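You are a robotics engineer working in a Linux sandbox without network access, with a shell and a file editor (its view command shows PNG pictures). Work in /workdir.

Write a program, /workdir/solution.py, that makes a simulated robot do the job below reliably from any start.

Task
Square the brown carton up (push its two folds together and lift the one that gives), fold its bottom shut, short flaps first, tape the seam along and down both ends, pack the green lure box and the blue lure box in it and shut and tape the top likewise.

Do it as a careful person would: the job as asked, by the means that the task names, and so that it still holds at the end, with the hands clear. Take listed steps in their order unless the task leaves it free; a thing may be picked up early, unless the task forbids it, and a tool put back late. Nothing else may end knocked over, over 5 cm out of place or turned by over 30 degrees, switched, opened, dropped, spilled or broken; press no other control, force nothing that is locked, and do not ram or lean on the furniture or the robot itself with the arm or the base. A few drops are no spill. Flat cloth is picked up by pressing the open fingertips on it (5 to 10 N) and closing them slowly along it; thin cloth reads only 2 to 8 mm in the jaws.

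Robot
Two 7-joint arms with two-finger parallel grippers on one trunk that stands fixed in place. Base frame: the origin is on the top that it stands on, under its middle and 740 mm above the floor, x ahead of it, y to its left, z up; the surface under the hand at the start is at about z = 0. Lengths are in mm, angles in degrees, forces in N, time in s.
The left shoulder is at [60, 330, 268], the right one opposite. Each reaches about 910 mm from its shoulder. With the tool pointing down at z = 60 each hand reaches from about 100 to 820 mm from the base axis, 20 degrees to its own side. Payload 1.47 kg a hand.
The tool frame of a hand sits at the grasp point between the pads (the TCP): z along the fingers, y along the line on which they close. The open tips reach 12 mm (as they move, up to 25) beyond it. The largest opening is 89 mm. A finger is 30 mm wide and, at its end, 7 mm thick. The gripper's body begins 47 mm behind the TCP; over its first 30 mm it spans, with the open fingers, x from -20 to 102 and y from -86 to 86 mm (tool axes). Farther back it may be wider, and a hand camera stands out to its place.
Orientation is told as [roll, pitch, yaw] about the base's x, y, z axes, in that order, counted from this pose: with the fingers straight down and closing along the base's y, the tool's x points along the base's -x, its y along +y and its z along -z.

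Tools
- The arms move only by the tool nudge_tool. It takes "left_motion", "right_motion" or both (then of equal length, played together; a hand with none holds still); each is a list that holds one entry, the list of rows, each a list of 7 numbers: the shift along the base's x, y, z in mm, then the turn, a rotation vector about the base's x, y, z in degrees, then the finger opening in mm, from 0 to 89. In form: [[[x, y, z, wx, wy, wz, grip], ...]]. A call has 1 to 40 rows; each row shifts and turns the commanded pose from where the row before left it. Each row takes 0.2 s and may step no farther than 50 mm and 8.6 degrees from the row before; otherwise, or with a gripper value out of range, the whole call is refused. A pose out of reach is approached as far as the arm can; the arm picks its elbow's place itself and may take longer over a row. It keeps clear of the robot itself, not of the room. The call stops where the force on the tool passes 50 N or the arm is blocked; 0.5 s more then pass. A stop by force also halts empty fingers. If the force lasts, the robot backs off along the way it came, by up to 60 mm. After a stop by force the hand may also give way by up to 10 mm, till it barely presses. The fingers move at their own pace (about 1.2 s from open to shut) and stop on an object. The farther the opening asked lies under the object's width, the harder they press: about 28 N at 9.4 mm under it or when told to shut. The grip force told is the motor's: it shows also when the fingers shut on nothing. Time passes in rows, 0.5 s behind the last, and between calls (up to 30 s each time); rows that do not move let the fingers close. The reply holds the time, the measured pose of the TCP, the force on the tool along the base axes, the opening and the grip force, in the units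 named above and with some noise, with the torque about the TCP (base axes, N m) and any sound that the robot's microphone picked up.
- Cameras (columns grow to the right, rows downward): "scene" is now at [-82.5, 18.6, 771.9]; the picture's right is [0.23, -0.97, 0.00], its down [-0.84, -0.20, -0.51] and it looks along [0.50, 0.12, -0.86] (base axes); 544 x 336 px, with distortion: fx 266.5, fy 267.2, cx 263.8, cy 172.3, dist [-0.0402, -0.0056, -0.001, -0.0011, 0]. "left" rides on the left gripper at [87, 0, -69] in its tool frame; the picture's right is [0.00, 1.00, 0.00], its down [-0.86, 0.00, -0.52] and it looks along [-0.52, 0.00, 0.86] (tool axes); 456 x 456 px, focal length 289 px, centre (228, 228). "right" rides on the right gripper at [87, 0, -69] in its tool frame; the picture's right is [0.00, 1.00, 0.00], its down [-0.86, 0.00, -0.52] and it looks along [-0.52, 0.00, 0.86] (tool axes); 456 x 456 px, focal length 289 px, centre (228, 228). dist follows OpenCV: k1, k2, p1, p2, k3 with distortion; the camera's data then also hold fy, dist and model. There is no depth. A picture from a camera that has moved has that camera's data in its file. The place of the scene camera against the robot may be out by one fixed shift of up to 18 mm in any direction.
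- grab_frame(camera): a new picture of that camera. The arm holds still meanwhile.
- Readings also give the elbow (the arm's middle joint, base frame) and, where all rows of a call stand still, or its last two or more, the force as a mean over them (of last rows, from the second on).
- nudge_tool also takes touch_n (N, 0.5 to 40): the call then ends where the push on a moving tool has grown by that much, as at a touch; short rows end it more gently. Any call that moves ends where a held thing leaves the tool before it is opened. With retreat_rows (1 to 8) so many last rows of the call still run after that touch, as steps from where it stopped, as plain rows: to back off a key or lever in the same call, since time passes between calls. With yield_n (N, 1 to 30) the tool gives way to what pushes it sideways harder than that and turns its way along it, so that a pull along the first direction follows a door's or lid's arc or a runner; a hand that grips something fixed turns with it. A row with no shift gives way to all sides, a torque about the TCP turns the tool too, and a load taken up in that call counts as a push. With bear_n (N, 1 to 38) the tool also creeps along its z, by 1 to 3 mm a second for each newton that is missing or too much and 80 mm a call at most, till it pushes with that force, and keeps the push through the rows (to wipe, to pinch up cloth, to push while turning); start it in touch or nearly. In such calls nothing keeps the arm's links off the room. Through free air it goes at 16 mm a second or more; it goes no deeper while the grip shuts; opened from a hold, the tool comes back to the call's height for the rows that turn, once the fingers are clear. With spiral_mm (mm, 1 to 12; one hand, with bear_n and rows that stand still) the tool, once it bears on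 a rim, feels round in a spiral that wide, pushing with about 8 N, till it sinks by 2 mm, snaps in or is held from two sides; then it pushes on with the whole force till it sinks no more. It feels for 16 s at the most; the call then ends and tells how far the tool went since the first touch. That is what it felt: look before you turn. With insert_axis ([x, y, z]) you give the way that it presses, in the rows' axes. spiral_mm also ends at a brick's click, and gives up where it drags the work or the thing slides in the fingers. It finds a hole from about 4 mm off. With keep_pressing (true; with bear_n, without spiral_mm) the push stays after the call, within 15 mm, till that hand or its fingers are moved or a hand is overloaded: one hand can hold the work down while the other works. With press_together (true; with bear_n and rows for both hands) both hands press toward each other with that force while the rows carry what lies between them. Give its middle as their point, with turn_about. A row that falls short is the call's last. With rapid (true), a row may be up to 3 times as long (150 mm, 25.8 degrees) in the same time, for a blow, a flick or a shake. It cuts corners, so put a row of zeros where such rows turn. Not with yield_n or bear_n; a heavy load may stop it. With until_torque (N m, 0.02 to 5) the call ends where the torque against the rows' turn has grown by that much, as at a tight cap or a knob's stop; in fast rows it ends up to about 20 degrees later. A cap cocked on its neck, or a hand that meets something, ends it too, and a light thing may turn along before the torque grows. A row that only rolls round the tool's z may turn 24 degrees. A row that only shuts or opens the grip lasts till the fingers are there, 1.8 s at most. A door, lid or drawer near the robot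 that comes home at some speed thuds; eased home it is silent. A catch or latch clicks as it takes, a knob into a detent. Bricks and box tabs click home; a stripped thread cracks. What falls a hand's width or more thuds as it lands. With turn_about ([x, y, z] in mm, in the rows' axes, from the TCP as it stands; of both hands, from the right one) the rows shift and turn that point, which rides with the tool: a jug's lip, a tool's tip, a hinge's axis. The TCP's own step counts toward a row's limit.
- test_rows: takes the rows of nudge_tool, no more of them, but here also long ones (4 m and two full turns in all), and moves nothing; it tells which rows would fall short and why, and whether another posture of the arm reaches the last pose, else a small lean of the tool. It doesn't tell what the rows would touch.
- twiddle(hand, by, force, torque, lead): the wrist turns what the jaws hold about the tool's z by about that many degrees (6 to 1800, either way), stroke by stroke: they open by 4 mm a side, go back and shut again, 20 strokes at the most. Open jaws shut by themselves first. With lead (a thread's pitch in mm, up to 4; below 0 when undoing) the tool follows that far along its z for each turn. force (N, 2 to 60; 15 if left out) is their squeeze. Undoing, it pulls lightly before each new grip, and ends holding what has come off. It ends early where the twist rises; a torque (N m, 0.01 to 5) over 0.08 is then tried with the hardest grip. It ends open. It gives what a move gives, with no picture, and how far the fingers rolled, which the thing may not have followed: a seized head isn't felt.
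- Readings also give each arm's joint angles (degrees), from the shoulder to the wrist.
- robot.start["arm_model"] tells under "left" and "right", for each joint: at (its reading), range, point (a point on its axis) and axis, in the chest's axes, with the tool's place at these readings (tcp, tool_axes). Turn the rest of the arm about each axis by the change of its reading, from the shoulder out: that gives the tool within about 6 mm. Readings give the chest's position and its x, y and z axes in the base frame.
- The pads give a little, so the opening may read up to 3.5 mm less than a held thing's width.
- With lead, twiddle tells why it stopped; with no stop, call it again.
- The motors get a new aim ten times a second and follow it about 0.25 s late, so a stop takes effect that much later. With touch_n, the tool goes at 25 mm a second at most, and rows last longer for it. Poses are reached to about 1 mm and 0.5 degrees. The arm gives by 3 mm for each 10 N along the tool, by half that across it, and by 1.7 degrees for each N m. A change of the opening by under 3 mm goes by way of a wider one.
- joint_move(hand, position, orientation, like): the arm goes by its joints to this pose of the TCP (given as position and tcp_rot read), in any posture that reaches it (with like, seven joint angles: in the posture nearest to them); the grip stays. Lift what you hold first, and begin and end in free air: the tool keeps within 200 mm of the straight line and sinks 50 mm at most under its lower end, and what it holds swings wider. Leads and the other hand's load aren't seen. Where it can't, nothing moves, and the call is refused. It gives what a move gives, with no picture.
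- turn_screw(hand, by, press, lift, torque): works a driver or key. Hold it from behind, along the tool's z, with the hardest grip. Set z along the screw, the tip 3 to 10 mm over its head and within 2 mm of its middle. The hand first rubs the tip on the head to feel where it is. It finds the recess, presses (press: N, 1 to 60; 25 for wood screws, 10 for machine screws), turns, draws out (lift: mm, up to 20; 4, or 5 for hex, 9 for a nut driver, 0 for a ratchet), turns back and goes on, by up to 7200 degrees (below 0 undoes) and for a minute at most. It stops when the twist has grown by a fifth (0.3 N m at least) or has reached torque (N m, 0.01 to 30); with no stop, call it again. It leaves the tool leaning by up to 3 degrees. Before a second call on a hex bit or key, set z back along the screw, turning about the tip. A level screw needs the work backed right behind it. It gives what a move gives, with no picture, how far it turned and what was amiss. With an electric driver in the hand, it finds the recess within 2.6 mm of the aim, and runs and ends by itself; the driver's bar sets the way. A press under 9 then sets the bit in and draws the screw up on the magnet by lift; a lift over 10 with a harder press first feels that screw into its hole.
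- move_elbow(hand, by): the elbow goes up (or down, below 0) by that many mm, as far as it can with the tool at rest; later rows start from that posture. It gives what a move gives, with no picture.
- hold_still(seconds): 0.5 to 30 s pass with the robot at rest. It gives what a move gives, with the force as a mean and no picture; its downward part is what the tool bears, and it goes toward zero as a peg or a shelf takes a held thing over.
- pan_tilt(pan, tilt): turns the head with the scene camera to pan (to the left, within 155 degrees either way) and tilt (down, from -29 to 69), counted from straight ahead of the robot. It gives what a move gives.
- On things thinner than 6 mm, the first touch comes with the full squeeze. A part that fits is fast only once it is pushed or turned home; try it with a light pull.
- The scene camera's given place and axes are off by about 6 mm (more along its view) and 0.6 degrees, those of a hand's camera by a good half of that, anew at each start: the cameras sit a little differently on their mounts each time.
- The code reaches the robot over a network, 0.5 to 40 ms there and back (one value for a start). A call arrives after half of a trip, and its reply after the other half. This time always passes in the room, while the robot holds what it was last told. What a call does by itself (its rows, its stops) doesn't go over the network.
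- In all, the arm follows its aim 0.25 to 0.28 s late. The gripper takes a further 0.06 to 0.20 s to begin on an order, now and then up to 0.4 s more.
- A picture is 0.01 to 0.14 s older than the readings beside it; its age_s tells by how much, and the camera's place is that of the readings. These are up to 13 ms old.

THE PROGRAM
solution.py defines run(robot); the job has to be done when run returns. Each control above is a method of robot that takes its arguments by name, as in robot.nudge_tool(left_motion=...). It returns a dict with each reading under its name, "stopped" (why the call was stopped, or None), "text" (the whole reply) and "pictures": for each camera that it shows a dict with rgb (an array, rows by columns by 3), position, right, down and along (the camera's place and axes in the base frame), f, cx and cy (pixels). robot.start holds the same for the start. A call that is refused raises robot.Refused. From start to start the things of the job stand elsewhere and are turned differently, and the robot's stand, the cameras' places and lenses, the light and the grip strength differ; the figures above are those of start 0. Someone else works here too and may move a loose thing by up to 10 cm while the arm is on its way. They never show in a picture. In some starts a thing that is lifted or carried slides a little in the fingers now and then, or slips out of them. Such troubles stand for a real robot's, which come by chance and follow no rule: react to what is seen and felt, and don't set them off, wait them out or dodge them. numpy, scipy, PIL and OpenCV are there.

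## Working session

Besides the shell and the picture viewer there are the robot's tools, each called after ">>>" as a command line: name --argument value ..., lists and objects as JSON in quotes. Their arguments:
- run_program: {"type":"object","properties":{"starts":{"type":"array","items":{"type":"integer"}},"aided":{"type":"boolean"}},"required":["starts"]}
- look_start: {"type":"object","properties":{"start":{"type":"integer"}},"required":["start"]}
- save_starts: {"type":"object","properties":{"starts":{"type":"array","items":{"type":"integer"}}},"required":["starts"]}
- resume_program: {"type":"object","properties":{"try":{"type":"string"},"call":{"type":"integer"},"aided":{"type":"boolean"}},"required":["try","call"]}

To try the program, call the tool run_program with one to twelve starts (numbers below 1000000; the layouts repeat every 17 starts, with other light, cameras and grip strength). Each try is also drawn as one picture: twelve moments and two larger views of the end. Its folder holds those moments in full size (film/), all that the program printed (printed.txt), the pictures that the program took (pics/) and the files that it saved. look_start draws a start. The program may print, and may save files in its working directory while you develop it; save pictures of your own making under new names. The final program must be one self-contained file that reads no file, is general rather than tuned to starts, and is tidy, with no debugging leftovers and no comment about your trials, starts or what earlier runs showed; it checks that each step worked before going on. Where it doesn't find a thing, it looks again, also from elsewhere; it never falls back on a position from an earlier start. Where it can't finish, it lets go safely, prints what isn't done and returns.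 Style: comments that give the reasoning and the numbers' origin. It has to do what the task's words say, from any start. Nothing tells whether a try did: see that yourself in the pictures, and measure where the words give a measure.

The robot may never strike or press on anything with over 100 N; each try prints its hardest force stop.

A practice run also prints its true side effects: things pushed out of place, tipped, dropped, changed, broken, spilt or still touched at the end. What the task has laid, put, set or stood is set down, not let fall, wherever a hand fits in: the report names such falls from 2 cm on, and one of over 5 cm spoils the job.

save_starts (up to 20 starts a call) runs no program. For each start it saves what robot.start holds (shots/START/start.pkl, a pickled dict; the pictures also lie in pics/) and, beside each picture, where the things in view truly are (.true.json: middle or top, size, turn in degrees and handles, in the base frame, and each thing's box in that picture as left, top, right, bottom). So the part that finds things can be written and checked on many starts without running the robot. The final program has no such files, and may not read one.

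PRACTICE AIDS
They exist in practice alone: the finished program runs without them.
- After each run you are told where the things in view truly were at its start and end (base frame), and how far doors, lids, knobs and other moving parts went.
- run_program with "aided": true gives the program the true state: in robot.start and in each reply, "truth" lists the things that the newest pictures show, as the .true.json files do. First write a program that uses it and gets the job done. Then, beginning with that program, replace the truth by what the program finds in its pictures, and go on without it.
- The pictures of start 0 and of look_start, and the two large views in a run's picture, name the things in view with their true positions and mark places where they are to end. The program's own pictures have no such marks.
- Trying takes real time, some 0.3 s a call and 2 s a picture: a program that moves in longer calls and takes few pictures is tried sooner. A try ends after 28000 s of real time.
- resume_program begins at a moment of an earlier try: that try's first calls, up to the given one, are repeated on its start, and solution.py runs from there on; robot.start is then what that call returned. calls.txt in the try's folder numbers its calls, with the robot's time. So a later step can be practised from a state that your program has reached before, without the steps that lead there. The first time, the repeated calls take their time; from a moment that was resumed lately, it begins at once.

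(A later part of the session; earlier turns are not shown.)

>>> run_program --starts '[2,5,6,8,9,11,4,31,32,7,30,33]' --aided true

```text
start 2: the program ran to its end; ended at 40 s after 27 calls; force stops 0; side effects: none; picture: runs/107_start2/film.png
truly, at the start (base frame, mm): green lure box middle [273.0, 93.0, 16.0], turned -157.0 degrees; brown carton inside top [87.0, -77.0, 79.0], turned -90.0 degrees; blue lure box middle [276.0, 251.0, 16.0], turned -31.0 degrees; red sock middle [437.0, 363.0, 22.0]; yellow wiping cloth middle [581.0, 176.0, 22.0]; blue wiping cloth middle [624.0, 318.0, 21.0]; washing basket middle [622.0, 264.0, 25.0], turned -90.0 degrees; carton leaflet middle [620.0, -151.0, 133.0], turned -90.0 degrees; brown carton left top flap middle [202.0, -42.0, 8.0], turned to 0.0 degrees (shut 90.0, open 0.0); brown carton front top flap middle [206.0, -77.0, 2.0], turned to 0.0 degrees (shut 90.0, open 0.0); brown carton back top flap middle [206.0, -227.0, 11.0], turned to 0.0 degrees (shut 90.0, open 0.0); brown carton left wall middle [124.0, -42.0, 8.0], turned to 2.0 degrees (shut 90.0, open 0.0); brown carton back wall middle [124.0, -227.0, 11.0], turned to 178.0 degrees (shut 90.0, open 0.0)
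truly, at the end (base frame, mm): green lure box middle [273.0, 93.0, 16.0], turned -157.0 degrees; brown carton inside top [87.0, -77.0, 79.0], turned -90.0 degrees; blue lure box middle [304.0, 252.0, 16.0], turned 9.0 degrees; red sock middle [437.0, 363.0, 22.0]; red tape gun middle [175.0, -491.0, 29.0], turned 10.0 degrees; red sock middle [420.0, -670.0, 24.0]; brown carton right top flap middle [202.0, -262.0, 4.0], turned to -0.0 degrees (shut 90.0, open 0.0); teal t-shirt middle [626.0, -580.0, 39.0]; brown carton back top flap middle [206.0, -227.0, 11.0], turned to 0.0 degrees (shut 90.0, open 0.0); shirt basket middle [622.0, -576.0, 35.0], turned -90.0 degrees
truly, parts that move: brown carton left top flap turns from 90 (shut) to 0 (open) degrees: 0 at the start, 0 to 0 on the way, 0 at the end; brown carton front top flap turns from 90 (shut) to 0 (open) degrees: 0 at the start, 0 to 0 on the way, 0 at the end; brown carton back top flap turns from 90 (shut) to 0 (open) degrees: 0 at the start, 0 to 0 on the way, 0 at the end; brown carton left wall turns from 90 (shut) to 0 (open) degrees: 2 at the start, 2 to 2 on the way, 2 at the end; brown carton back wall turns from 90 (shut) to 0 (open) degrees: 178 at the start, 178 to 178 on the way, 178 at the end; brown carton right top flap turns from 90 (shut) to 0 (open) degrees: -0 at the start, -0 to -0 on the way, -0 at the end; brown carton left bottom flap turns from 90 (shut) to 0 (open) degrees: 0 at the start, 0 to 0 on the way, 0 at the end; brown carton front bottom flap turns from 90 (shut) to 0 (open) degrees: 0 at the start, 0 to 0 on the way, 0 at the end

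start 5: the program ran to its end; ended at 127 s after 94 calls; force stops 0; side effects: none; picture: runs/107_start5/film.png
truly, at the start (base frame, mm): green lure box middle [280.0, 98.0, 16.0], turned 86.0 degrees; brown carton inside top [87.0, -77.0, 79.0], turned -90.0 degrees; blue lure box middle [240.0, 286.0, 16.0], turned -128.0 degrees; red sock middle [437.0, 363.0, 22.0]; carton leaflet middle [620.0, -151.0, 133.0], turned -90.0 degrees; brown carton left top flap middle [202.0, -42.0, 8.0], turned to 0.0 degrees (shut 90.0, open 0.0); brown carton front top flap middle [206.0, -77.0, 2.0], turned to 0.0 degrees (shut 90.0, open 0.0); yellow wiping cloth middle [581.0, 176.0, 22.0]; brown carton back top flap middle [206.0, -227.0, 11.0], turned to 0.0 degrees (shut 90.0, open 0.0); blue wiping cloth middle [623.0, 319.0, 21.0]; washing basket middle [622.0, 264.0, 25.0], turned -90.0 degrees; brown carton left wall middle [125.0, -42.0, 8.0], turned to 2.0 degrees (shut 90.0, open 0.0); brown carton back wall middle [125.0, -227.0, 11.0], turned to 178.0 degrees (shut 90.0, open 0.0)
truly, at the end (base frame, mm): green lure box middle [159.0, 164.0, 16.0], turned 30.0 degrees; brown carton inside top [276.0, 5.0, 79.0], turned -92.0 degrees; blue lure box middle [265.0, 314.0, 16.0], turned -180.0 degrees; red sock middle [437.0, 363.0, 22.0]; red tape gun middle [175.0, -491.0, 29.0], turned 10.0 degrees; red sock middle [421.0, -670.0, 24.0]; teal t-shirt middle [626.0, -579.0, 39.0]; shirt basket middle [622.0, -576.0, 35.0], turned -90.0 degrees
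truly, parts that move: brown carton left top flap turns from 90 (shut) to 0 (open) degrees: 0 at the start, 0 to 0.4 on the way, 0.4 at the end; brown carton front top flap turns from 90 (shut) to 0 (open) degrees: 0 at the start, 0 to 0 on the way, 0 at the end; brown carton back top flap turns from 90 (shut) to 0 (open) degrees: 0 at the start, 0 to 0 on the way, 0 at the end; brown carton left wall turns from 90 (shut) to 0 (open) degrees: 2 at the start, 2 to 2 on the way, 2 at the end; brown carton back wall turns from 90 (shut) to 0 (open) degrees: 178 at the start, 178 to 178 on the way, 178 at the end; brown carton right top flap turns from 90 (shut) to 0 (open) degrees: -0 at the start, -0 to -0 on the way, -0 at the end; brown carton left bottom flap turns from 90 (shut) to 0 (open) degrees: 0 at the start, 0 to 0 on the way, 0 at the end; brown carton front bottom flap turns from 90 (shut) to 0 (open) degrees: 0 at the start, 0 to 0 on the way, 0 at the end
Could not look over the bench: stopped in row 11 (left hand): the held thing left the tool; the commanded pose is now the measured one.
The carton is packed and taped.

start 6: the program ran to its end; ended at 39 s after 26 calls; force stops 0; side effects: none; picture: runs/107_start6/film.png
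truly, at the start (base frame, mm): green lure box middle [229.0, 78.0, 16.0], turned -177.0 degrees; brown carton inside top [194.0, -87.0, 79.0], turned -88.0 degrees; blue lure box middle [218.0, 293.0, 16.0], turned -147.0 degrees; red sock middle [437.0, 363.0, 22.0]; carton leaflet middle [576.0, -156.0, 133.0], turned -81.0 degrees; yellow wiping cloth middle [581.0, 176.0, 22.0]; blue wiping cloth middle [623.0, 319.0, 21.0]; washing basket middle [622.0, 264.0, 25.0], turned -90.0 degrees; brown carton back top flap middle [318.0, -232.0, 11.0], turned to 0.0 degrees (shut 90.0, open 0.0); brown carton front top flap middle [312.0, -82.0, 2.0], turned to 0.0 degrees (shut 90.0, open 0.0); brown carton left top flap middle [307.0, -47.0, 8.0], turned to 0.0 degrees (shut 90.0, open 0.0); brown carton back wall middle [237.0, -235.0, 11.0], turned to 178.0 degrees (shut 90.0, open 0.0); brown carton left wall middle [229.0, -51.0, 8.0], turned to 2.0 degrees (shut 90.0, open 0.0); brown carton left bottom flap middle [152.0, -54.0, 8.0], turned to 0.0 degrees (shut 90.0, open 0.0); brown carton back bottom flap middle [156.0, -239.0, 11.0], turned to 0.0 degrees (shut 90.0, open 0.0); brown carton front bottom flap middle [149.0, -89.0, 2.0], turned to 0.0 degrees (shut 90.0, open 0.0)
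truly, at the end (base frame, mm): green lure box middle [229.0, 78.0, 16.0], turned -177.0 degrees; brown carton inside top [194.0, -87.0, 79.0], turned -88.0 degrees; blue lure box middle [176.0, 227.0, 16.0], turned -140.0 degrees; red tape gun middle [184.0, -488.0, 29.0], turned -12.0 degrees; red sock middle [437.0, 363.0, 22.0]; red sock middle [421.0, -670.0, 24.0]; brown carton right top flap middle [316.0, -267.0, 4.0], turned to -0.0 degrees (shut 90.0, open 0.0); brown carton right wall middle [239.0, -271.0, 4.0], turned to 2.0 degrees (shut 90.0, open 0.0); brown carton back top flap middle [318.0, -232.0, 11.0], turned to 0.0 degrees (shut 90.0, open 0.0); brown carton back wall middle [237.0, -235.0, 11.0], turned to 178.0 degrees (shut 90.0, open 0.0); teal t-shirt middle [626.0, -579.0, 39.0]; brown carton right bottom flap middle [161.0, -274.0, 4.0], turned to -0.0 degrees (shut 90.0, open 0.0); shirt basket middle [622.0, -576.0, 35.0], turned -90.0 degrees
truly, parts that move: brown carton back top flap turns from 90 (shut) to 0 (open) degrees: 0 at the start, 0 to 0 on the way, 0 at the end; brown carton front top flap turns from 90 (shut) to 0 (open) degrees: 0 at the start, 0 to 0 on the way, 0 at the end; brown carton left top flap turns from 90 (shut) to 0 (open) degrees: 0 at the start, 0 to 0 on the way, 0 at the end; brown carton back wall turns from 90 (shut) to 0 (open) degrees: 178 at the start, 178 to 178 on the way, 178 at the end; brown carton left wall turns from 90 (shut) to 0 (open) degrees: 2 at the start, 2 to 2 on the way, 2 at the end; brown carton left bottom flap turns from 90 (shut) to 0 (open) degrees: 0 at the start, 0 to 0 on the way, 0 at the end; brown carton back bottom flap turns from 90 (shut) to 0 (open) degrees: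 0 at the start, 0 to 0 on the way, 0 at the end; brown carton front bottom flap turns from 90 (shut) to 0 (open) degrees: 0 at the start, 0 to 0 on the way, 0 at the end

start 8: the program ran to its end; ended at 125 s after 93 calls; force stops 0; side effects: none; picture: runs/107_start8/film.png
truly, at the start (base frame, mm): green lure box middle [312.0, 116.0, 16.0], turned -176.0 degrees; brown carton inside top [133.0, -132.0, 79.0], turned -69.0 degrees; blue lure box middle [295.0, 238.0, 16.0], turned -19.0 degrees; carton leaflet middle [617.0, -185.0, 133.0], turned -91.0 degrees; yellow wiping cloth middle [581.0, 176.0, 22.0]; brown carton back top flap middle [297.0, -230.0, 11.0], turned to 0.0 degrees (shut 90.0, open 0.0); red sock middle [437.0, 363.0, 22.0]; washing basket middle [622.0, 264.0, 25.0], turned -90.0 degrees; brown carton front top flap middle [244.0, -90.0, 2.0], turned to 0.0 degrees (shut 90.0, open 0.0); blue wiping cloth middle [623.0, 319.0, 21.0]; brown carton back wall middle [220.0, -259.0, 11.0], turned to 178.0 degrees (shut 90.0, open 0.0); brown carton left top flap middle [228.0, -58.0, 8.0], turned to 0.0 degrees (shut 90.0, open 0.0); brown carton left wall middle [155.0, -86.0, 8.0], turned to 2.0 degrees (shut 90.0, open 0.0); brown carton back bottom flap middle [144.0, -288.0, 11.0], turned to 0.0 degrees (shut 90.0, open 0.0); brown carton front bottom flap middle [91.0, -147.0, 2.0], turned to 0.0 degrees (shut 90.0, open 0.0); brown carton left bottom flap middle [83.0, -113.0, 8.0], turned to 0.0 degrees (shut 90.0, open 0.0)
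truly, at the end (base frame, mm): green lure box middle [117.0, 124.0, 16.0], turned -120.0 degrees; brown carton inside top [279.0, -11.0, 79.0], turned -88.0 degrees; blue lure box middle [267.0, 314.0, 16.0], turned 1.0 degrees; red sock middle [437.0, 363.0, 22.0]; red tape gun middle [175.0, -487.0, 29.0], turned -9.0 degrees; red sock middle [421.0, -670.0, 24.0]; teal t-shirt middle [626.0, -579.0, 39.0]; shirt basket middle [622.0, -576.0, 35.0], turned -90.0 degrees; brown carton right wall middle [324.0, -195.0, 4.0], turned to 2.0 degrees (shut 90.0, open 0.0); brown carton right top flap middle [401.0, -192.0, 4.0], turned to -0.0 degrees (shut 90.0, open 0.0)
truly, parts that move: brown carton back top flap turns from 90 (shut) to 0 (open) degrees: 0 at the start, 0 to 0 on the way, 0 at the end; brown carton front top flap turns from 90 (shut) to 0 (open) degrees: 0 at the start, 0 to 0 on the way, 0 at the end; brown carton back wall turns from 90 (shut) to 0 (open) degrees: 178 at the start, 178 to 178 on the way, 178 at the end; brown carton left top flap turns from 90 (shut) to 0 (open) degrees: 0 at the start, 0 to 0.4 on the way, 0.4 at the end; brown carton left wall turns from 90 (shut) to 0 (open) degrees: 2 at the start, 2 to 2 on the way, 2 at the end; brown carton back bottom flap turns from 90 (shut) to 0 (open) degrees: 0 at the start, 0 to 0 on the way, 0 at the end; brown carton front bottom flap turns from 90 (shut) to 0 (open) degrees: 0 at the start, 0 to 0 on the way, 0 at the end; brown carton left bottom flap turns from 90 (shut) to 0 (open) degrees: 0 at the start, 0 to 0 on the way, 0 at the end
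Could not look over the bench: stopped in row 8 (left hand): the held thing left the tool; the commanded pose is now the measured one.
The carton is packed and taped.

start 9: the program ran to its end; ended at 145 s after 106 calls; force stops 0; side effects: none; picture: runs/107_start9/film.png
truly, at the start (base frame, mm): green lure box middle [262.0, 151.0, 16.0], turned 1.0 degrees; brown carton inside top [112.0, -154.0, 79.0], turned -100.0 degrees; blue lure box middle [255.0, 330.0, 16.0], turned -124.0 degrees; carton leaflet middle [574.0, -167.0, 133.0], turned -93.0 degrees; red sock middle [437.0, 363.0, 22.0]; yellow wiping cloth middle [581.0, 176.0, 22.0]; brown carton left top flap middle [231.0, -140.0, 8.0], turned to 0.0 degrees (shut 90.0, open 0.0); brown carton front top flap middle [228.0, -175.0, 2.0], turned to 0.0 degrees (shut 90.0, open 0.0); washing basket middle [622.0, 264.0, 25.0], turned -90.0 degrees; blue wiping cloth middle [623.0, 319.0, 21.0]; brown carton back top flap middle [202.0, -323.0, 11.0], turned to 0.0 degrees (shut 90.0, open 0.0); brown carton left wall middle [154.0, -126.0, 8.0], turned to 2.0 degrees (shut 90.0, open 0.0); brown carton back wall middle [122.0, -308.0, 11.0], turned to 178.0 degrees (shut 90.0, open 0.0); brown carton left bottom flap middle [78.0, -112.0, 8.0], turned to 0.0 degrees (shut 90.0, open 0.0)
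truly, at the end (base frame, mm): green lure box middle [114.0, 118.0, 16.0], turned 60.0 degrees; brown carton inside top [275.0, -15.0, 79.0], turned -92.0 degrees; blue lure box middle [264.0, 313.0, 16.0], turned -149.0 degrees; red tape gun middle [195.0, -517.0, 29.0], turned -6.0 degrees; red sock middle [437.0, 363.0, 22.0]; red sock middle [421.0, -670.0, 24.0]; teal t-shirt middle [626.0, -579.0, 39.0]; brown carton right top flap middle [384.0, -203.0, 4.0], turned to -0.0 degrees (shut 90.0, open 0.0); brown carton right wall middle [306.0, -201.0, 4.0], turned to 2.0 degrees (shut 90.0, open 0.0); shirt basket middle [622.0, -576.0, 35.0], turned -90.0 degrees
truly, parts that move: brown carton left top flap turns from 90 (shut) to 0 (open) degrees: 0 at the start, 0 to 0.4 on the way, 0.4 at the end; brown carton front top flap turns from 90 (shut) to 0 (open) degrees: 0 at the start, 0 to 0 on the way, -0 at the end; brown carton back top flap turns from 90 (shut) to 0 (open) degrees: 0 at the start, 0 to 0 on the way, 0 at the end; brown carton left wall turns from 90 (shut) to 0 (open) degrees: 2 at the start, 2 to 2 on the way, 2 at the end; brown carton back wall turns from 90 (shut) to 0 (open) degrees: 178 at the start, 178 to 178 on the way, 178 at the end; brown carton left bottom flap turns from 90 (shut) to 0 (open) degrees: 0 at the start, 0 to 0 on the way, 0 at the end; brown carton front bottom flap turns from 90 (shut) to 0 (open) degrees: 0 at the start, 0 to 0 on the way, 0 at the end; brown carton back bottom flap turns from 90 (shut) to 0 (open) degrees: 0 at the start, 0 to 0 on the way, 0 at the end
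Could not look over the bench: the blue lure box is not where it was.
The carton is packed and taped.

start 11: the program ran to its end; ended at 200 s after 139 calls; force stops 0; side effects: none; picture: runs/107_start11/film.png
truly, at the start (base frame, mm): green lure box middle [227.0, 159.0, 16.0], turned 157.0 degrees; brown carton inside top [112.0, -88.0, 79.0], turned -114.0 degrees; blue lure box middle [273.0, 327.0, 16.0], turned 38.0 degrees; carton leaflet middle [565.0, -162.0, 133.0], turned -87.0 degrees; brown carton left top flap middle [231.0, -103.0, 8.0], turned to 0.0 degrees (shut 90.0, open 0.0); brown carton front top flap middle [220.0, -136.0, 2.0], turned to 0.0 degrees (shut 90.0, open 0.0); red sock middle [437.0, 363.0, 22.0]; brown carton left wall middle [160.0, -71.0, 8.0], turned to 2.0 degrees (shut 90.0, open 0.0); yellow wiping cloth middle [581.0, 176.0, 22.0]; blue wiping cloth middle [624.0, 318.0, 21.0]; washing basket middle [622.0, 264.0, 25.0], turned -90.0 degrees; brown carton back top flap middle [159.0, -273.0, 11.0], turned to 0.0 degrees (shut 90.0, open 0.0); brown carton left bottom flap middle [90.0, -40.0, 8.0], turned to 0.0 degrees (shut 90.0, open 0.0); brown carton front bottom flap middle [72.0, -70.0, 2.0], turned to 0.0 degrees (shut 90.0, open 0.0); brown carton back wall middle [85.0, -240.0, 11.0], turned to 178.0 degrees (shut 90.0, open 0.0)
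truly, at the end (base frame, mm): green lure box middle [174.0, 179.0, 16.0], turned 1.0 degrees; brown carton inside top [285.0, -20.0, 79.0], turned -93.0 degrees; blue lure box middle [263.0, 331.0, 16.0], turned 0.0 degrees; red tape gun middle [270.0, -489.0, 29.0], turned 11.0 degrees; red sock middle [437.0, 363.0, 22.0]; red sock middle [420.0, -670.0, 24.0]; teal t-shirt middle [626.0, -580.0, 39.0]; brown carton right top flap middle [388.0, -211.0, 4.0], turned to -0.0 degrees (shut 90.0, open 0.0); brown carton right wall middle [311.0, -207.0, 4.0], turned to 2.0 degrees (shut 90.0, open 0.0); shirt basket middle [622.0, -576.0, 35.0], turned -90.0 degrees
truly, parts that move: brown carton left top flap turns from 90 (shut) to 0 (open) degrees: 0 at the start, 0 to 0.4 on the way, 0.3 at the end; brown carton front top flap turns from 90 (shut) to 0 (open) degrees: 0 at the start, 0 to 0 on the way, 0 at the end; brown carton left wall turns from 90 (shut) to 0 (open) degrees: 2 at the start, 2 to 2 on the way, 2 at the end; brown carton back top flap turns from 90 (shut) to 0 (open) degrees: 0 at the start, 0 to 0 on the way, 0 at the end; brown carton left bottom flap turns from 90 (shut) to 0 (open) degrees: 0 at the start, 0 to 0.4 on the way, 0.4 at the end; brown carton front bottom flap turns from 90 (shut) to 0 (open) degrees: 0 at the start, 0 to 0.1 on the way, -0 at the end; brown carton back wall turns from 90 (shut) to 0 (open) degrees: 178 at the start, 178 to 178 on the way, 178 at the end; brown carton right top flap turns from 90 (shut) to 0 (open) degrees: -0 at the start, -0 to -0 on the way, -0 at the end
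Could not look over the bench: the lure box has landed on something.
The carton is packed and taped.

start 4: the program ran to its end; ended at 164 s after 117 calls; force stops 0; side effects: none; picture: runs/107_start4/film.png
truly, at the start (base frame, mm): green lure box middle [215.0, 125.0, 16.0], turned -12.0 degrees; brown carton inside top [177.0, -76.0, 79.0], turned -80.0 degrees; blue lure box middle [106.0, 224.0, 16.0], turned 7.0 degrees; blue wiping cloth middle [623.0, 319.0, 21.0]; washing basket middle [622.0, 264.0, 25.0], turned -90.0 degrees; yellow wiping cloth middle [581.0, 176.0, 22.0]; red sock middle [437.0, 363.0, 22.0]; carton leaflet middle [551.0, -158.0, 133.0], turned -83.0 degrees; brown carton left top flap middle [284.0, -22.0, 8.0], turned to 0.0 degrees (shut 90.0, open 0.0); brown carton front top flap middle [294.0, -56.0, 2.0], turned to 0.0 degrees (shut 90.0, open 0.0); brown carton back top flap middle [319.0, -203.0, 11.0], turned to 0.0 degrees (shut 90.0, open 0.0); brown carton left wall middle [208.0, -35.0, 8.0], turned to 2.0 degrees (shut 90.0, open 0.0); brown carton back wall middle [239.0, -217.0, 11.0], turned to 178.0 degrees (shut 90.0, open 0.0); brown carton left bottom flap middle [131.0, -48.0, 8.0], turned to 0.0 degrees (shut 90.0, open 0.0); brown carton front bottom flap middle [133.0, -83.0, 2.0], turned to 0.0 degrees (shut 90.0, open 0.0); brown carton back bottom flap middle [159.0, -231.0, 11.0], turned to 0.0 degrees (shut 90.0, open 0.0)
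truly, at the end (base frame, mm): brown carton middle [311.0, -7.0, 2.0], turned -90.0 degrees; green lure box middle [73.0, 121.0, 16.0], turned 0.0 degrees; brown carton inside top [274.0, -7.0, 79.0], turned -90.0 degrees; blue lure box middle [260.0, 315.0, 16.0], turned 0.0 degrees; red tape gun middle [222.0, -504.0, 29.0], turned 16.0 degrees; red sock middle [437.0, 363.0, 22.0]; red sock middle [421.0, -670.0, 24.0]; teal t-shirt middle [626.0, -579.0, 39.0]; shirt basket middle [622.0, -576.0, 35.0], turned -90.0 degrees; brown carton right wall middle [312.0, -193.0, 4.0], turned to 2.0 degrees (shut 90.0, open 0.0); brown carton right top flap middle [389.0, -192.0, 4.0], turned to -0.0 degrees (shut 90.0, open 0.0)
truly, parts that move: brown carton left top flap turns from 90 (shut) to 0 (open) degrees: 0 at the start, 0 to 0.4 on the way, 0.4 at the end; brown carton front top flap turns from 90 (shut) to 0 (open) degrees: 0 at the start, 0 to 0 on the way, -0 at the end; brown carton back top flap turns from 90 (shut) to 0 (open) degrees: 0 at the start, 0 to 0 on the way, 0 at the end; brown carton left wall turns from 90 (shut) to 0 (open) degrees: 2 at the start, 2 to 2 on the way, 2 at the end; brown carton back wall turns from 90 (shut) to 0 (open) degrees: 178 at the start, 178 to 178 on the way, 178 at the end; brown carton left bottom flap turns from 90 (shut) to 0 (open) degrees: 0 at the start, 0 to 0 on the way, 0 at the end; brown carton front bottom flap turns from 90 (shut) to 0 (open) degrees: 0 at the start, 0 to 0 on the way, 0 at the end; brown carton back bottom flap turns from 90 (shut) to 0 (open) degrees: 0 at the start, 0 to 0 on the way, 0 at the end
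Could not look over the bench: the lure box has landed on something.
The carton is packed and taped.

start 31: the program ran to its end; ended at 210 s after 149 calls; force stops 0; side effects: none; picture: runs/107_start31/film.png
truly, at the start (base frame, mm): green lure box middle [220.0, 101.0, 16.0], turned -159.0 degrees; brown carton inside top [92.0, -118.0, 79.0], turned -103.0 degrees; blue lure box middle [291.0, 314.0, 16.0], turned -31.0 degrees; carton leaflet middle [589.0, -160.0, 133.0], turned -94.0 degrees; yellow wiping cloth middle [581.0, 176.0, 22.0]; red sock middle [437.0, 363.0, 22.0]; washing basket middle [622.0, 264.0, 25.0], turned -90.0 degrees; blue wiping cloth middle [624.0, 318.0, 21.0]; brown carton left top flap middle [211.0, -110.0, 8.0], turned to 0.0 degrees (shut 90.0, open 0.0); brown carton front top flap middle [207.0, -145.0, 2.0], turned to 0.0 degrees (shut 90.0, open 0.0); brown carton left wall middle [136.0, -92.0, 8.0], turned to 2.0 degrees (shut 90.0, open 0.0); brown carton back top flap middle [174.0, -291.0, 11.0], turned to 0.0 degrees (shut 90.0, open 0.0)
truly, at the end (base frame, mm): green lure box middle [116.0, 114.0, 16.0], turned 90.0 degrees; brown carton inside top [283.0, -15.0, 79.0], turned -92.0 degrees; blue lure box middle [260.0, 331.0, 16.0], turned 0.0 degrees; red tape gun middle [199.0, -486.0, 29.0], turned -13.0 degrees; red sock middle [437.0, 363.0, 22.0]; red sock middle [420.0, -670.0, 24.0]; teal t-shirt middle [626.0, -580.0, 39.0]; brown carton right top flap middle [390.0, -205.0, 4.0], turned to -0.0 degrees (shut 90.0, open 0.0); brown carton right wall middle [313.0, -202.0, 4.0], turned to 2.0 degrees (shut 90.0, open 0.0); shirt basket middle [622.0, -576.0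, 35.0], turned -90.0 degrees
truly, parts that move: brown carton left top flap turns from 90 (shut) to 0 (open) degrees: 0 at the start, 0 to 0.4 on the way, 0.3 at the end; brown carton front top flap turns from 90 (shut) to 0 (open) degrees: 0 at the start, 0 to 0 on the way, 0 at the end; brown carton left wall turns from 90 (shut) to 0 (open) degrees: 2 at the start, 2 to 2 on the way, 2 at the end; brown carton back top flap turns from 90 (shut) to 0 (open) degrees: 0 at the start, 0 to 0 on the way, 0 at the end; brown carton right top flap turns from 90 (shut) to 0 (open) degrees: -0 at the start, -0 to -0 on the way, -0 at the end; brown carton left bottom flap turns from 90 (shut) to 0 (open) degrees: 0 at the start, 0 to 0.4 on the way, 0.3 at the end; brown carton front bottom flap turns from 90 (shut) to 0 (open) degrees: 0 at the start, 0 to 0.1 on the way, 0 at the end; brown carton back bottom flap turns from 90 (shut) to 0 (open) degrees: 0 at the start, 0 to 0 on the way, 0 at the end
The carton is packed and taped.

start 32: the program ran to its end; ended at 44 s after 28 calls; force stops 0; side effects: none; picture: runs/107_start32/film.png
truly, at the start (base frame, mm): green lure box middle [254.0, 130.0, 16.0], turned 178.0 degrees; brown carton inside top [122.0, -149.0, 79.0], turned -98.0 degrees; blue lure box middle [240.0, 268.0, 16.0], turned 136.0 degrees; carton leaflet middle [610.0, -163.0, 133.0], turned -94.0 degrees; brown carton back top flap middle [217.0, -315.0, 11.0], turned to 0.0 degrees (shut 90.0, open 0.0); brown carton front top flap middle [239.0, -167.0, 2.0], turned to 0.0 degrees (shut 90.0, open 0.0); brown carton left top flap middle [240.0, -131.0, 8.0], turned to 0.0 degrees (shut 90.0, open 0.0);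 yellow wiping cloth middle [581.0, 176.0, 22.0]; brown carton back wall middle [136.0, -303.0, 11.0], turned to 178.0 degrees (shut 90.0, open 0.0); brown carton left wall middle [164.0, -120.0, 8.0], turned to 2.0 degrees (shut 90.0, open 0.0); red sock middle [437.0, 363.0, 22.0]; red tape gun middle [189.0, -530.0, 29.0], turned 20.0 degrees; washing basket middle [622.0, 264.0, 25.0], turned -90.0 degrees; teal t-shirt middle [626.0, -579.0, 39.0]; shirt basket middle [622.0, -576.0, 35.0], turned -90.0 degrees; blue wiping cloth middle [623.0, 319.0, 21.0]
truly, at the end (base frame, mm): green lure box middle [254.0, 130.0, 16.0], turned 178.0 degrees; brown carton inside top [122.0, -149.0, 79.0], turned -98.0 degrees; blue lure box middle [175.0, 227.0, 16.0], turned -140.0 degrees; red tape gun middle [189.0, -530.0, 29.0], turned 20.0 degrees; red sock middle [437.0, 363.0, 22.0]; red sock middle [421.0, -670.0, 24.0]; brown carton back top flap middle [217.0, -315.0, 11.0], turned to 0.0 degrees (shut 90.0, open 0.0); teal t-shirt middle [626.0, -579.0, 39.0]; brown carton back wall middle [136.0, -303.0, 11.0], turned to 178.0 degrees (shut 90.0, open 0.0); shirt basket middle [622.0, -576.0, 35.0], turned -90.0 degrees
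truly, parts that move: brown carton back top flap turns from 90 (shut) to 0 (open) degrees: 0 at the start, 0 to 0 on the way, 0 at the end; brown carton front top flap turns from 90 (shut) to 0 (open) degrees: 0 at the start, 0 to 0 on the way, 0 at the end; brown carton left top flap turns from 90 (shut) to 0 (open) degrees: 0 at the start, 0 to 0 on the way, 0 at the end; brown carton back wall turns from 90 (shut) to 0 (open) degrees: 178 at the start, 178 to 178 on the way, 178 at the end; brown carton left wall turns from 90 (shut) to 0 (open) degrees: 2 at the start, 2 to 2 on the way, 2 at the end; brown carton left bottom flap turns from 90 (shut) to 0 (open) degrees: 0 at the start, 0 to 0 on the way, 0 at the end; brown carton front bottom flap turns from 90 (shut) to 0 (open) degrees: 0 at the start, 0 to 0 on the way, 0 at the end; brown carton back bottom flap turns from 90 (shut) to 0 (open) degrees: 0 at the start, 0 to 0 on the way, 0 at the end

start 7: the program ran to its end; ended at 43 s after 29 calls; force stops 0; side effects: none; picture: runs/107_start7/film.png
truly, at the start (base frame, mm): green lure box middle [192.0, 120.0, 16.0], turned 162.0 degrees; brown carton inside top [113.0, -149.0, 79.0], turned -72.0 degrees; blue lure box middle [249.0, 267.0, 16.0], turned 92.0 degrees; carton leaflet middle [596.0, -173.0, 133.0], turned -96.0 degrees; brown carton back top flap middle [272.0, -254.0, 11.0], turned to 0.0 degrees (shut 90.0, open 0.0); yellow wiping cloth middle [581.0, 176.0, 22.0]; brown carton back wall middle [195.0, -280.0, 11.0], turned to 178.0 degrees (shut 90.0, open 0.0); brown carton front top flap middle [225.0, -112.0, 2.0], turned to 0.0 degrees (shut 90.0, open 0.0); brown carton left top flap middle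 [210.0, -80.0, 8.0], turned to 0.0 degrees (shut 90.0, open 0.0); red sock middle [437.0, 363.0, 22.0]; red tape gun middle [275.0, -505.0, 29.0], turned 17.0 degrees; washing basket middle [622.0, 264.0, 25.0], turned -90.0 degrees; brown carton back bottom flap middle [118.0, -305.0, 11.0], turned to 0.0 degrees (shut 90.0, open 0.0); brown carton left wall middle [137.0, -104.0, 8.0], turned to 2.0 degrees (shut 90.0, open 0.0); blue wiping cloth middle [623.0, 319.0, 21.0]
truly, at the end (base frame, mm): green lure box middle [192.0, 120.0, 16.0], turned 162.0 degrees; brown carton inside top [113.0, -149.0, 79.0], turned -72.0 degrees; blue lure box middle [291.0, 260.0, 16.0], turned 37.0 degrees; red tape gun middle [275.0, -505.0, 29.0], turned 17.0 degrees; red sock middle [437.0, 363.0, 22.0]; red sock middle [421.0, -670.0, 24.0]; brown carton right top flap middle [280.0, -288.0, 4.0], turned to -0.0 degrees (shut 90.0, open 0.0); brown carton right wall middle [206.0, -313.0, 4.0], turned to 2.0 degrees (shut 90.0, open 0.0); brown carton back top flap middle [272.0, -254.0, 11.0], turned to 0.0 degrees (shut 90.0, open 0.0); brown carton back wall middle [195.0, -280.0, 11.0], turned to 178.0 degrees (shut 90.0, open 0.0); brown carton right bottom flap middle [133.0, -337.0, 4.0], turned to -0.0 degrees (shut 90.0, open 0.0); teal t-shirt middle [626.0, -579.0, 39.0]; brown carton back bottom flap middle [118.0, -305.0, 11.0], turned to 0.0 degrees (shut 90.0, open 0.0); shirt basket middle [622.0, -576.0, 35.0], turned -90.0 degrees
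truly, parts that move: brown carton back top flap turns from 90 (shut) to 0 (open) degrees: 0 at the start, 0 to 0 on the way, 0 at the end; brown carton back wall turns from 90 (shut) to 0 (open) degrees: 178 at the start, 178 to 178 on the way, 178 at the end; brown carton front top flap turns from 90 (shut) to 0 (open) degrees: 0 at the start, 0 to 0 on the way, 0 at the end; brown carton left top flap turns from 90 (shut) to 0 (open) degrees: 0 at the start, 0 to 0 on the way, 0 at the end; brown carton back bottom flap turns from 90 (shut) to 0 (open) degrees: 0 at the start, 0 to 0 on the way, 0 at the end; brown carton left wall turns from 90 (shut) to 0 (open) degrees: 2 at the start, 2 to 2 on the way, 2 at the end; brown carton right top flap turns from 90 (shut) to 0 (open) degrees: -0 at the start, -0 to -0 on the way, -0 at the end; brown carton right wall turns from 90 (shut) to 0 (open) degrees: 2 at the start, 2 to 2 on the way, 2 at the end

start 30: the program ran to its end; ended at 183 s after 134 calls; force stops 0; side effects: none; picture: runs/107_start30/film.png
truly, at the start (base frame, mm): green lure box middle [299.0, 163.0, 16.0], turned 111.0 degrees; brown carton inside top [121.0, -77.0, 79.0], turned -73.0 degrees; blue lure box middle [111.0, 149.0, 16.0], turned -171.0 degrees; red sock middle [437.0, 313.0, 22.0]; blue wiping cloth middle [624.0, 268.0, 21.0]; washing basket middle [622.0, 214.0, 25.0], turned -90.0 degrees; yellow wiping cloth middle [581.0, 126.0, 22.0]; carton leaflet middle [583.0, -216.0, 133.0], turned -82.0 degrees; brown carton back top flap middle [279.0, -184.0, 11.0], turned to 0.0 degrees (shut 90.0, open 0.0); brown carton front top flap middle [234.0, -41.0, 2.0], turned to 0.0 degrees (shut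 90.0, open 0.0); brown carton left top flap middle [220.0, -9.0, 8.0], turned to 0.0 degrees (shut 90.0, open 0.0); brown carton back wall middle [202.0, -209.0, 11.0], turned to 178.0 degrees (shut 90.0, open 0.0); brown carton left wall middle [146.0, -32.0, 8.0], turned to 2.0 degrees (shut 90.0, open 0.0); brown carton back bottom flap middle [124.0, -233.0, 11.0], turned to 0.0 degrees (shut 90.0, open 0.0); brown carton front bottom flap middle [79.0, -90.0, 2.0], turned to 0.0 degrees (shut 90.0, open 0.0); brown carton left bottom flap middle [72.0, -55.0, 8.0], turned to 0.0 degrees (shut 90.0, open 0.0)
truly, at the end (base frame, mm): green lure box middle [266.0, 315.0, 16.0], turned -180.0 degrees; brown carton inside top [277.0, -5.0, 79.0], turned -90.0 degrees; blue lure box middle [132.0, 122.0, 16.0], turned -120.0 degrees; red tape gun middle [206.0, -563.0, 29.0], turned 33.0 degrees; red sock middle [437.0, 313.0, 22.0]; red sock middle [420.0, -720.0, 24.0]; carton leaflet middle [583.0, -216.0, 133.0], turned -82.0 degrees; teal t-shirt middle [626.0, -630.0, 39.0]; brown carton right wall middle [315.0, -190.0, 4.0], turned to 2.0 degrees (shut 90.0, open 0.0); brown carton right top flap middle [393.0, -190.0, 4.0], turned to -0.0 degrees (shut 90.0, open 0.0)
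truly, parts that move: brown carton back top flap turns from 90 (shut) to 0 (open) degrees: 0 at the start, 0 to 0 on the way, 0 at the end; brown carton front top flap turns from 90 (shut) to 0 (open) degrees: 0 at the start, 0 to 0 on the way, -0 at the end; brown carton left top flap turns from 90 (shut) to 0 (open) degrees: 0 at the start, 0 to 0.4 on the way, 0.4 at the end; brown carton back wall turns from 90 (shut) to 0 (open) degrees: 178 at the start, 178 to 178 on the way, 178 at the end; brown carton left wall turns from 90 (shut) to 0 (open) degrees: 2 at the start, 2 to 2 on the way, 2 at the end; brown carton back bottom flap turns from 90 (shut) to 0 (open) degrees: 0 at the start, 0 to 0 on the way, 0 at the end; brown carton front bottom flap turns from 90 (shut) to 0 (open) degrees: 0 at the start, 0 to 0 on the way, 0 at the end; brown carton left bottom flap turns from 90 (shut) to 0 (open) degrees: 0 at the start, 0 to 0 on the way, 0 at the end
Could not look over the bench: the fingers landed on something beside the blue lure box.
Could not slide the carton into place and set the head camera: stopped in row 2 (right hand): the held thing left the tool; the commanded pose is now the measured one.
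The carton is packed and taped.

start 33: the program ran to its end; ended at 36 s after 27 calls; force stops 0; side effects: none; picture: runs/107_start33/film.png
truly, at the start (base frame, mm): green lure box middle [129.0, 113.0, 16.0], turned -36.0 degrees; brown carton inside top [117.0, -91.0, 79.0], turned -107.0 degrees; blue lure box middle [299.0, 316.0, 16.0], turned -98.0 degrees; carton leaflet middle [556.0, -166.0, 133.0], turned -92.0 degrees; red sock middle [437.0, 363.0, 22.0]; brown carton left top flap middle [237.0, -92.0, 8.0], turned to 0.0 degrees (shut 90.0, open 0.0); brown carton front top flap middle [230.0, -126.0, 2.0], turned to 0.0 degrees (shut 90.0, open 0.0); yellow wiping cloth middle [581.0, 176.0, 22.0]; brown carton left wall middle [163.0, -69.0, 8.0], turned to 2.0 degrees (shut 90.0, open 0.0); blue wiping cloth middle [624.0, 318.0, 21.0]; washing basket middle [622.0, 264.0, 25.0], turned -90.0 degrees; brown carton back top flap middle [186.0, -270.0, 11.0], turned to 0.0 degrees (shut 90.0, open 0.0); brown carton left bottom flap middle [89.0, -46.0, 8.0], turned to 0.0 degrees (shut 90.0, open 0.0)
truly, at the end (base frame, mm): green lure box middle [129.0, 113.0, 16.0], turned -36.0 degrees; brown carton inside top [117.0, -91.0, 79.0], turned -107.0 degrees; blue lure box middle [313.0, 173.0, 16.0], turned -69.0 degrees; red tape gun middle [187.0, -505.0, 29.0], turned 12.0 degrees; red sock middle [437.0, 363.0, 22.0]; red sock middle [420.0, -670.0, 24.0]; brown carton right top flap middle [171.0, -302.0, 4.0], turned to -0.0 degrees (shut 90.0, open 0.0); brown carton back top flap middle [186.0, -270.0, 11.0], turned to 0.0 degrees (shut 90.0, open 0.0); teal t-shirt middle [626.0, -580.0, 39.0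]; shirt basket middle [622.0, -576.0, 35.0], turned -90.0 degrees
truly, parts that move: brown carton left top flap turns from 90 (shut) to 0 (open) degrees: 0 at the start, 0 to 0 on the way, 0 at the end; brown carton front top flap turns from 90 (shut) to 0 (open) degrees: 0 at the start, 0 to 0 on the way, 0 at the end; brown carton left wall turns from 90 (shut) to 0 (open) degrees: 2 at the start, 2 to 2 on the way, 2 at the end; brown carton back top flap turns from 90 (shut) to 0 (open) degrees: 0 at the start, 0 to 0 on the way, 0 at the end; brown carton left bottom flap turns from 90 (shut) to 0 (open) degrees: 0 at the start, 0 to 0 on the way, 0 at the end; brown carton right top flap turns from 90 (shut) to 0 (open) degrees: -0 at the start, -0 to -0 on the way, -0 at the end; brown carton front bottom flap turns from 90 (shut) to 0 (open) degrees: 0 at the start, 0 to 0 on the way, 0 at the end; brown carton back wall turns from 90 (shut) to 0 (open) degrees: 178 at the start, 178 to 178 on the way, 178 at the end
```

```bash
cd /workdir/dev; pkill -CONT -f mc.py; ./sm
```

```text
107_start2: 
    [0 #26] k
107_start4: 
    [0 #23] the lure box has landed on something ['if plan[0]>-20: rig.rest(job.ca
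107_start5: 
    [0 #20] stopped in row 11 (left hand): the held thing left the tool; the comma
107_start6: 
    [0 #25] k
107_start7: 
    [0 #28] k
107_start8: 
    [0 #20] stopped in row 8 (left hand): the held thing left the tool; the comman
107_start9: 
    [0 #16] the blue lure box is not where it was ['if plan[0]>-20: rig.rest(job.c
107_start11: 
    [0 #23] the lure box has landed on something ['if plan[0]>-20: rig.rest(job.ca
107_start30: 
    [0 #17] the fingers landed on something beside the blue lure box ['if plan[0]>
    [1 #78] stopped in row 2 (right hand): the held thing left the tool; the comma
107_start31: 
107_start32: 
    [0 #27] k
107_start33: 
    [0 #26] k
```

```bash
cd /workdir/runs; tail -8 107_start2/log.txt | cut -c1-200; for s in 31 11 4 30; do echo == $s; grep -E 'SCEN|ARRANGED|slide|plan_lure|TROUBLE|====|bear' 107_start$s/log.txt | cut -c1-150; done; sed -n '/#14 /,/#30 /p' 107_start5/log.txt | cut -c1-170;  sed -n '/#14 /,/#24 /p' 107_start8/log.txt | cut -c1-170; sed -n '/#70 /,/#82 /p' 107_start30/log.txt | cut -c1-170
```

```text
#21 30s nudge L [308 252  78] F[-0.5  0.6 -0.6] w49.1 g26   
#22 31s nudge L [307 252  61] F[ 0.3 -1.  -0.1] w49.1 g27 {'touch_n': 8}  
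#23 34s nudge L [307 253  37] F[ 0.2 -0.1 -1.5] w49.1 g27 {'touch_n': 3} STOP row 12 (left hand): the force on the tool changed by as much as  
#24 35s nudge L [307 253  36] F[-0.1 -0.7  0.6] w75.1   
#25 37s nudge L [306 252 148] F[ 0.6 -0.5  0. ] w75.1   
#26 40s joint L [301 446 331] F[-0.1  0.6 -0.2] w75.1 q[ 32 -56 -34 133 -27  96   7]   
    try: _run(robot); log('===== end call',_N[0])     step()     try: f(); after(_JOB[0],i)     gi,n=max(itertools.product(range(len(goals)),names),key=lambda p:min(gap_between(goals[p[0]],rig.things[
Traceback
== 31
===== 0 look over the bench call 0
SCENARIO [(103, 231, 52)]
   > plan_lure green (17.05 left y-162.0 14 ([105.9 156.3  37.4] ..))
slide 40
#39 74s nudge R [109 213  48] F[ 0.6 -1.2  5.6] w89.2 {'bear_n': 8}  
ARRANGED
===== 1 slide the carton into place and set the head camera call 43
   > plan_lure blue (18.78 left y-32.0 0 ([265. 330.  36.] ..))
slide 6
#68 111s nudge L [356  21  22] F[-1.2 -1.5  6.5] w89.0 {'bear_n': 8}  
slide 6
#78 124s nudge L [309  32  22] F[-2.8 -0.5  8.9] w88.9 {'bear_n': 8}  
slide 6
#88 137s nudge L [300  30  22] F[-3.7  0.4  9.5] w89.7 {'bear_n': 8}  
   > plan_lure green (18.02 right y51.0 14 ([99.6 93.3 37.4] ..))
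   > plan_lure green (25.39 right y-120.0 0 ([115. 120.  36.] ..))
===== end call 138
== 11
===== 0 look over the bench call 0
SCENARIO [(103, 231, 52)]
   > plan_lure blue (-3.96 right y40.0 14 ([105.9 156.3  37.4] ..))
TROUBLE the lure box has landed on something ['if plan[0]>-20: rig.rest(job.carry_lure(n,plan,42,75))', "raise Trouble('the lure box has landed on som
===== 0 look over the bench call 33
===== 1 slide the carton into place and set the head camera call 42
   > plan_lure green (25.17 right y161.0 0 ([175. 180.  36.] ..))
slide 6
#67 102s nudge L [352  24  22] F[-3.9 -0.2  7.9] w89.4 {'bear_n': 8}  
slide 6
#77 117s nudge L [322  34  21] F[-0.7  0.9  8.4] w89.0 {'bear_n': 8}  
slide 6
#87 132s nudge L [283  21  21] F[-1.4 -0.2  8. ] w89.4 {'bear_n': 8}  
   > plan_lure blue (24.72 left y-144.0 14 ([295.8 330.   37.4] ..))
   > plan_lure blue (25.80 left y-180.0 14 ([295.8 330.   37.4] ..))
===== end call 132
== 4
===== 0 look over the bench call 0
SCENARIO [(70, 228, 19)]
   > plan_lure blue (9.63 right y-173.0 26 ([129.5 191.9  38.6] ..))
TROUBLE the lure box has landed on something ['if plan[0]>-20: rig.rest(job.carry_lure(n,plan,42,75))', "raise Trouble('the lure box has landed on som
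===== 0 look over the bench call 33
===== 1 slide the carton into place and set the head camera call 42
   > plan_lure green (25.44 right y168.0 14 ([100.8 120.   37.4] ..))
slide 6
#67 96s nudge L [361  18  22] F[-2.5 -1.2  8.3] w89.2 {'bear_n': 8}  
   > plan_lure blue (9.29 left y-172.0 26 ([322.2 315.   38.6] ..))
   > plan_lure blue (25.77 left y179.0 14 ([295.8 315.   37.4] ..))
===== end call 112
== 30
===== 0 look over the bench call 0
SCENARIO [(70, 228, 19)]
   > plan_lure blue (9.52 right y-172.0 26 ([129.5 191.9  38.6] ..))
TROUBLE the fingers landed on something beside the blue lure box ['if plan[0]>-20: rig.rest(job.carry_lure(n,plan,42,75))', '_, grasp, lifted, above, 
===== 0 look over the bench call 22
===== 1 slide the carton into place and set the head camera call 31
   > plan_lure green (23.67 left y109.0 14 ([295.8 315.   37.4] ..))
slide 6
#55 82s nudge L [376  -3  23] F[-1.5 -0.5  7.6] w89.4 {'bear_n': 8}  
   > plan_lure blue (23.92 right y-172.0 14 ([160.4 161.7  37.4] ..))
TROUBLE stopped in row 2 (right hand): the held thing left the tool; the commanded pose is now the measured one ['for _ in range(2): job.eyes.lure(_do
PRINT Could not slide the carton into place and set the head camera: stopped in row 2 (right hand): the held thing left the tool; the commanded pose i
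===== 1 slide the carton into place and set the head camera call 83
   > plan_lure blue (26.36 right y5.0 0 ([145. 135.  36.] ..))
   > plan_lure blue (24.27 left y-119.0 0 ([130. 120.  36.] ..))
===== end call 128
#14 22s joint L [275 324 159] F[-0.2 -0.2  0.9] w80.1 q[ 59 -73 -65 153 -35  88 -95]   
#15 22s pic left blue@[240,286,16]y-128t0 green@[280,98,16]y86t0 redt@[175,-491,29]y10t0
   > lure_below left ([242.9 285.2  16. ] y53.0)
#16 23s nudge L [280 331  82] F[ 0.7  0.5 -0.2] w80.1   
#17 26s nudge L [278 331  37] F[-0.4 -0.1 -0.1] w80.1 {'touch_n': 6}  
#18 28s nudge L [278 331  37] F[ 0.4 -0.1 -0.1] w49.2 g24   
#19 29s nudge L [278 331  81] F[-0.5  0.  -1.2] w49.2 g25   
#20 31s nudge L [208 280  80] F[0.6 0.3 0.8] w19.4 g1  STOP row 11 (left hand): the held thing left the tool; the commanded  
TROUBLE stopped in row 11 (left hand): the held thing left the tool; the commanded pose is now the measured one ['if plan[0]>-20: rig.rest(job.carry_lure(n,plan,42,75))',
#21 31s pic scene blue@[232,295,16]y161t0 green@[280,98,16]y86t0 redt@[175,-491,29]y10t0
PRINT Could not look over the bench: stopped in row 11 (left hand): the held thing left the tool; the commanded pose is now the measured one.
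#22 33s hold_   
#23 36s nudge L [213 276 295] F[-0.4  0.2  0. ] w0.0 g19   
#24 39s joint L [301 445 330] F[-0.8  0.1 -0.8] w0.0 g20 q[ 32 -56 -33 133 -27  96   7]   
===== 0 look over the bench call 24
#25 40s pan_t   
#26 40s pic right blue@[232,295,16]y161t0 green@[280,98,16]y86t0 redt@[175,-491,29]y10t0
   > find_gun (0.85 [ 173.2 -489.9    0. ] y10.3)
#27 40s pic scene blue@[232,295,16]y161t0 green@[280,98,16]y86t0 redt@[175,-491,29]y10t0
   > find_lure green (0.83 [267.2  95.2  16. ] y87.0)
#28 40s pic scene blue@[232,295,16]y161t0 green@[280,98,16]y86t0 redt@[175,-491,29]y10t0
   > find_lure blue (0.77 [228.5 293.3  16. ] y161.0)
#29 40s pic scene blue@[232,295,16]y161t0 green@[280,98,16]y86t0 redt@[175,-491,29]y10t0
   > find_lying (0.91 [119.7  21.7   0. ] y91.7 1.93)
#30 44s joint L [259 -80 396] F[0.5 0.2 0. ] w0.0 g20 q[  33   12   19   77   21  109 -122]   
#14 23s joint L [348 228 159] F[-0.7 -0.8 -0.2] w80.2 q[ 109  -44  -79  130  -32   89 -146]   
#15 23s pic left blue@[295,238,16]y-19t0 bw:178.0 green@[312,116,16]y-176t0 redt@[175,-487,29]y-9t0
   > lure_below left ([291.5 238.8  16. ] y161.0)
#16 24s nudge L [346 218  83] F[ 0.5 -0.3 -0.3] w80.2   
#17 26s nudge L [345 220  38] F[ 0.  -0.2  0.3] w80.2 {'touch_n': 6}  
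#18 28s nudge L [345 220  39] F[ 0.5 -0.1  0.4] w49.4 g26   
#19 29s nudge L [344 221  80] F[-0.4 -0.2 -1. ] w49.4 g26   
#20 31s nudge L [211 261  83] F[-0.4  0.3  0.1] w0.0 g22  STOP row 8 (left hand): the held thing left the tool; the commanded p 
TROUBLE stopped in row 8 (left hand): the held thing left the tool; the commanded pose is now the measured one ['if plan[0]>-20: rig.rest(job.carry_lure(n,plan,42,75))', 
#21 31s pic scene blue@[234,237,16]y6t0 bw:178.0 green@[312,116,16]y-176t0 redt@[175,-487,29]y-9t0
PRINT Could not look over the bench: stopped in row 8 (left hand): the held thing left the tool; the commanded pose is now the measured one.
#22 33s hold_   
#23 36s nudge L [217 265 293] F[0.  0.6 0.1] w0.0 g22   
#24 39s joint L [301 445 330] F[ 0.2 -0.5  0.5] w0.0 g22 q[ 32 -56 -33 133 -27  96   7]   
#70 100s pic scene blue@[143,204,16]y-176t0 green@[266,315,16]y-180t0 redt@[206,-563,29]y33t0
   > find_lure blue (0.78 [142.  199.6  16. ] y8.0)
#71 100s pic scene blue@[143,204,16]y-176t0 green@[266,315,16]y-180t0 redt@[206,-563,29]y33t0
   > find_lure blue (0.82 [141.4 198.   16. ] y8.0)
   > plan_lure blue (23.92 right y-172.0 14 ([160.4 161.7  37.4] ..))
#72 102s nudge R [ 345 -478  345] F[ 0.2  0.6 -0.1] w79.9   
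#73 105s joint R [189 181 157] F[-0.9 -0.3 -0.7] w79.9 q[  46   21   27  103    3   63 -117]   
#74 105s pic right blue@[143,204,16]y-176t0 brown@[314,-5,2]y-90t0 bw:178.0 green@[266,315,16]y-180t0
   > lure_below right ([146.3 208.6  16. ] y6.0)
#75 106s nudge R [180 213  82] F[ 0.1 -0.4 -0.5] w79.9   
#76 109s nudge R [179 211  38] F[0.4 0.3 0.4] w79.9 {'touch_n': 6}  
#77 111s nudge R [179 211  38] F[-0.6 -0.6  0.9] w48.7 g26   
#78 113s nudge R [186 205  79] F[ 0.5  0.6 -0.1] w0.1 g22  STOP row 2 (right hand): the held thing left the tool; the commanded  
TROUBLE stopped in row 2 (right hand): the held thing left the tool; the commanded pose is now the measured one ['for _ in range(2): job.eyes.lure(_done[1]); job.set_asid
#79 113s pic scene blue@[155,202,16]y-175t0 brown@[314,-5,2]y-90t0 bw:178.0 green@[266,315,16]y-180t0
PRINT Could not slide the carton into place and set the head camera: stopped in row 2 (right hand): the held thing left the tool; the commanded pose is now the measured o
#80 115s hold_   
#81 117s nudge R [188 205 293] F[ 0.3 -0.1  0.4] w0.1 g23   
#82 119s joint R [ 363 -142  285] F[-0.1  0.1 -0.4] w0.1 g22 q[ 48 -14  -9 121 -11  85 -53]   
```

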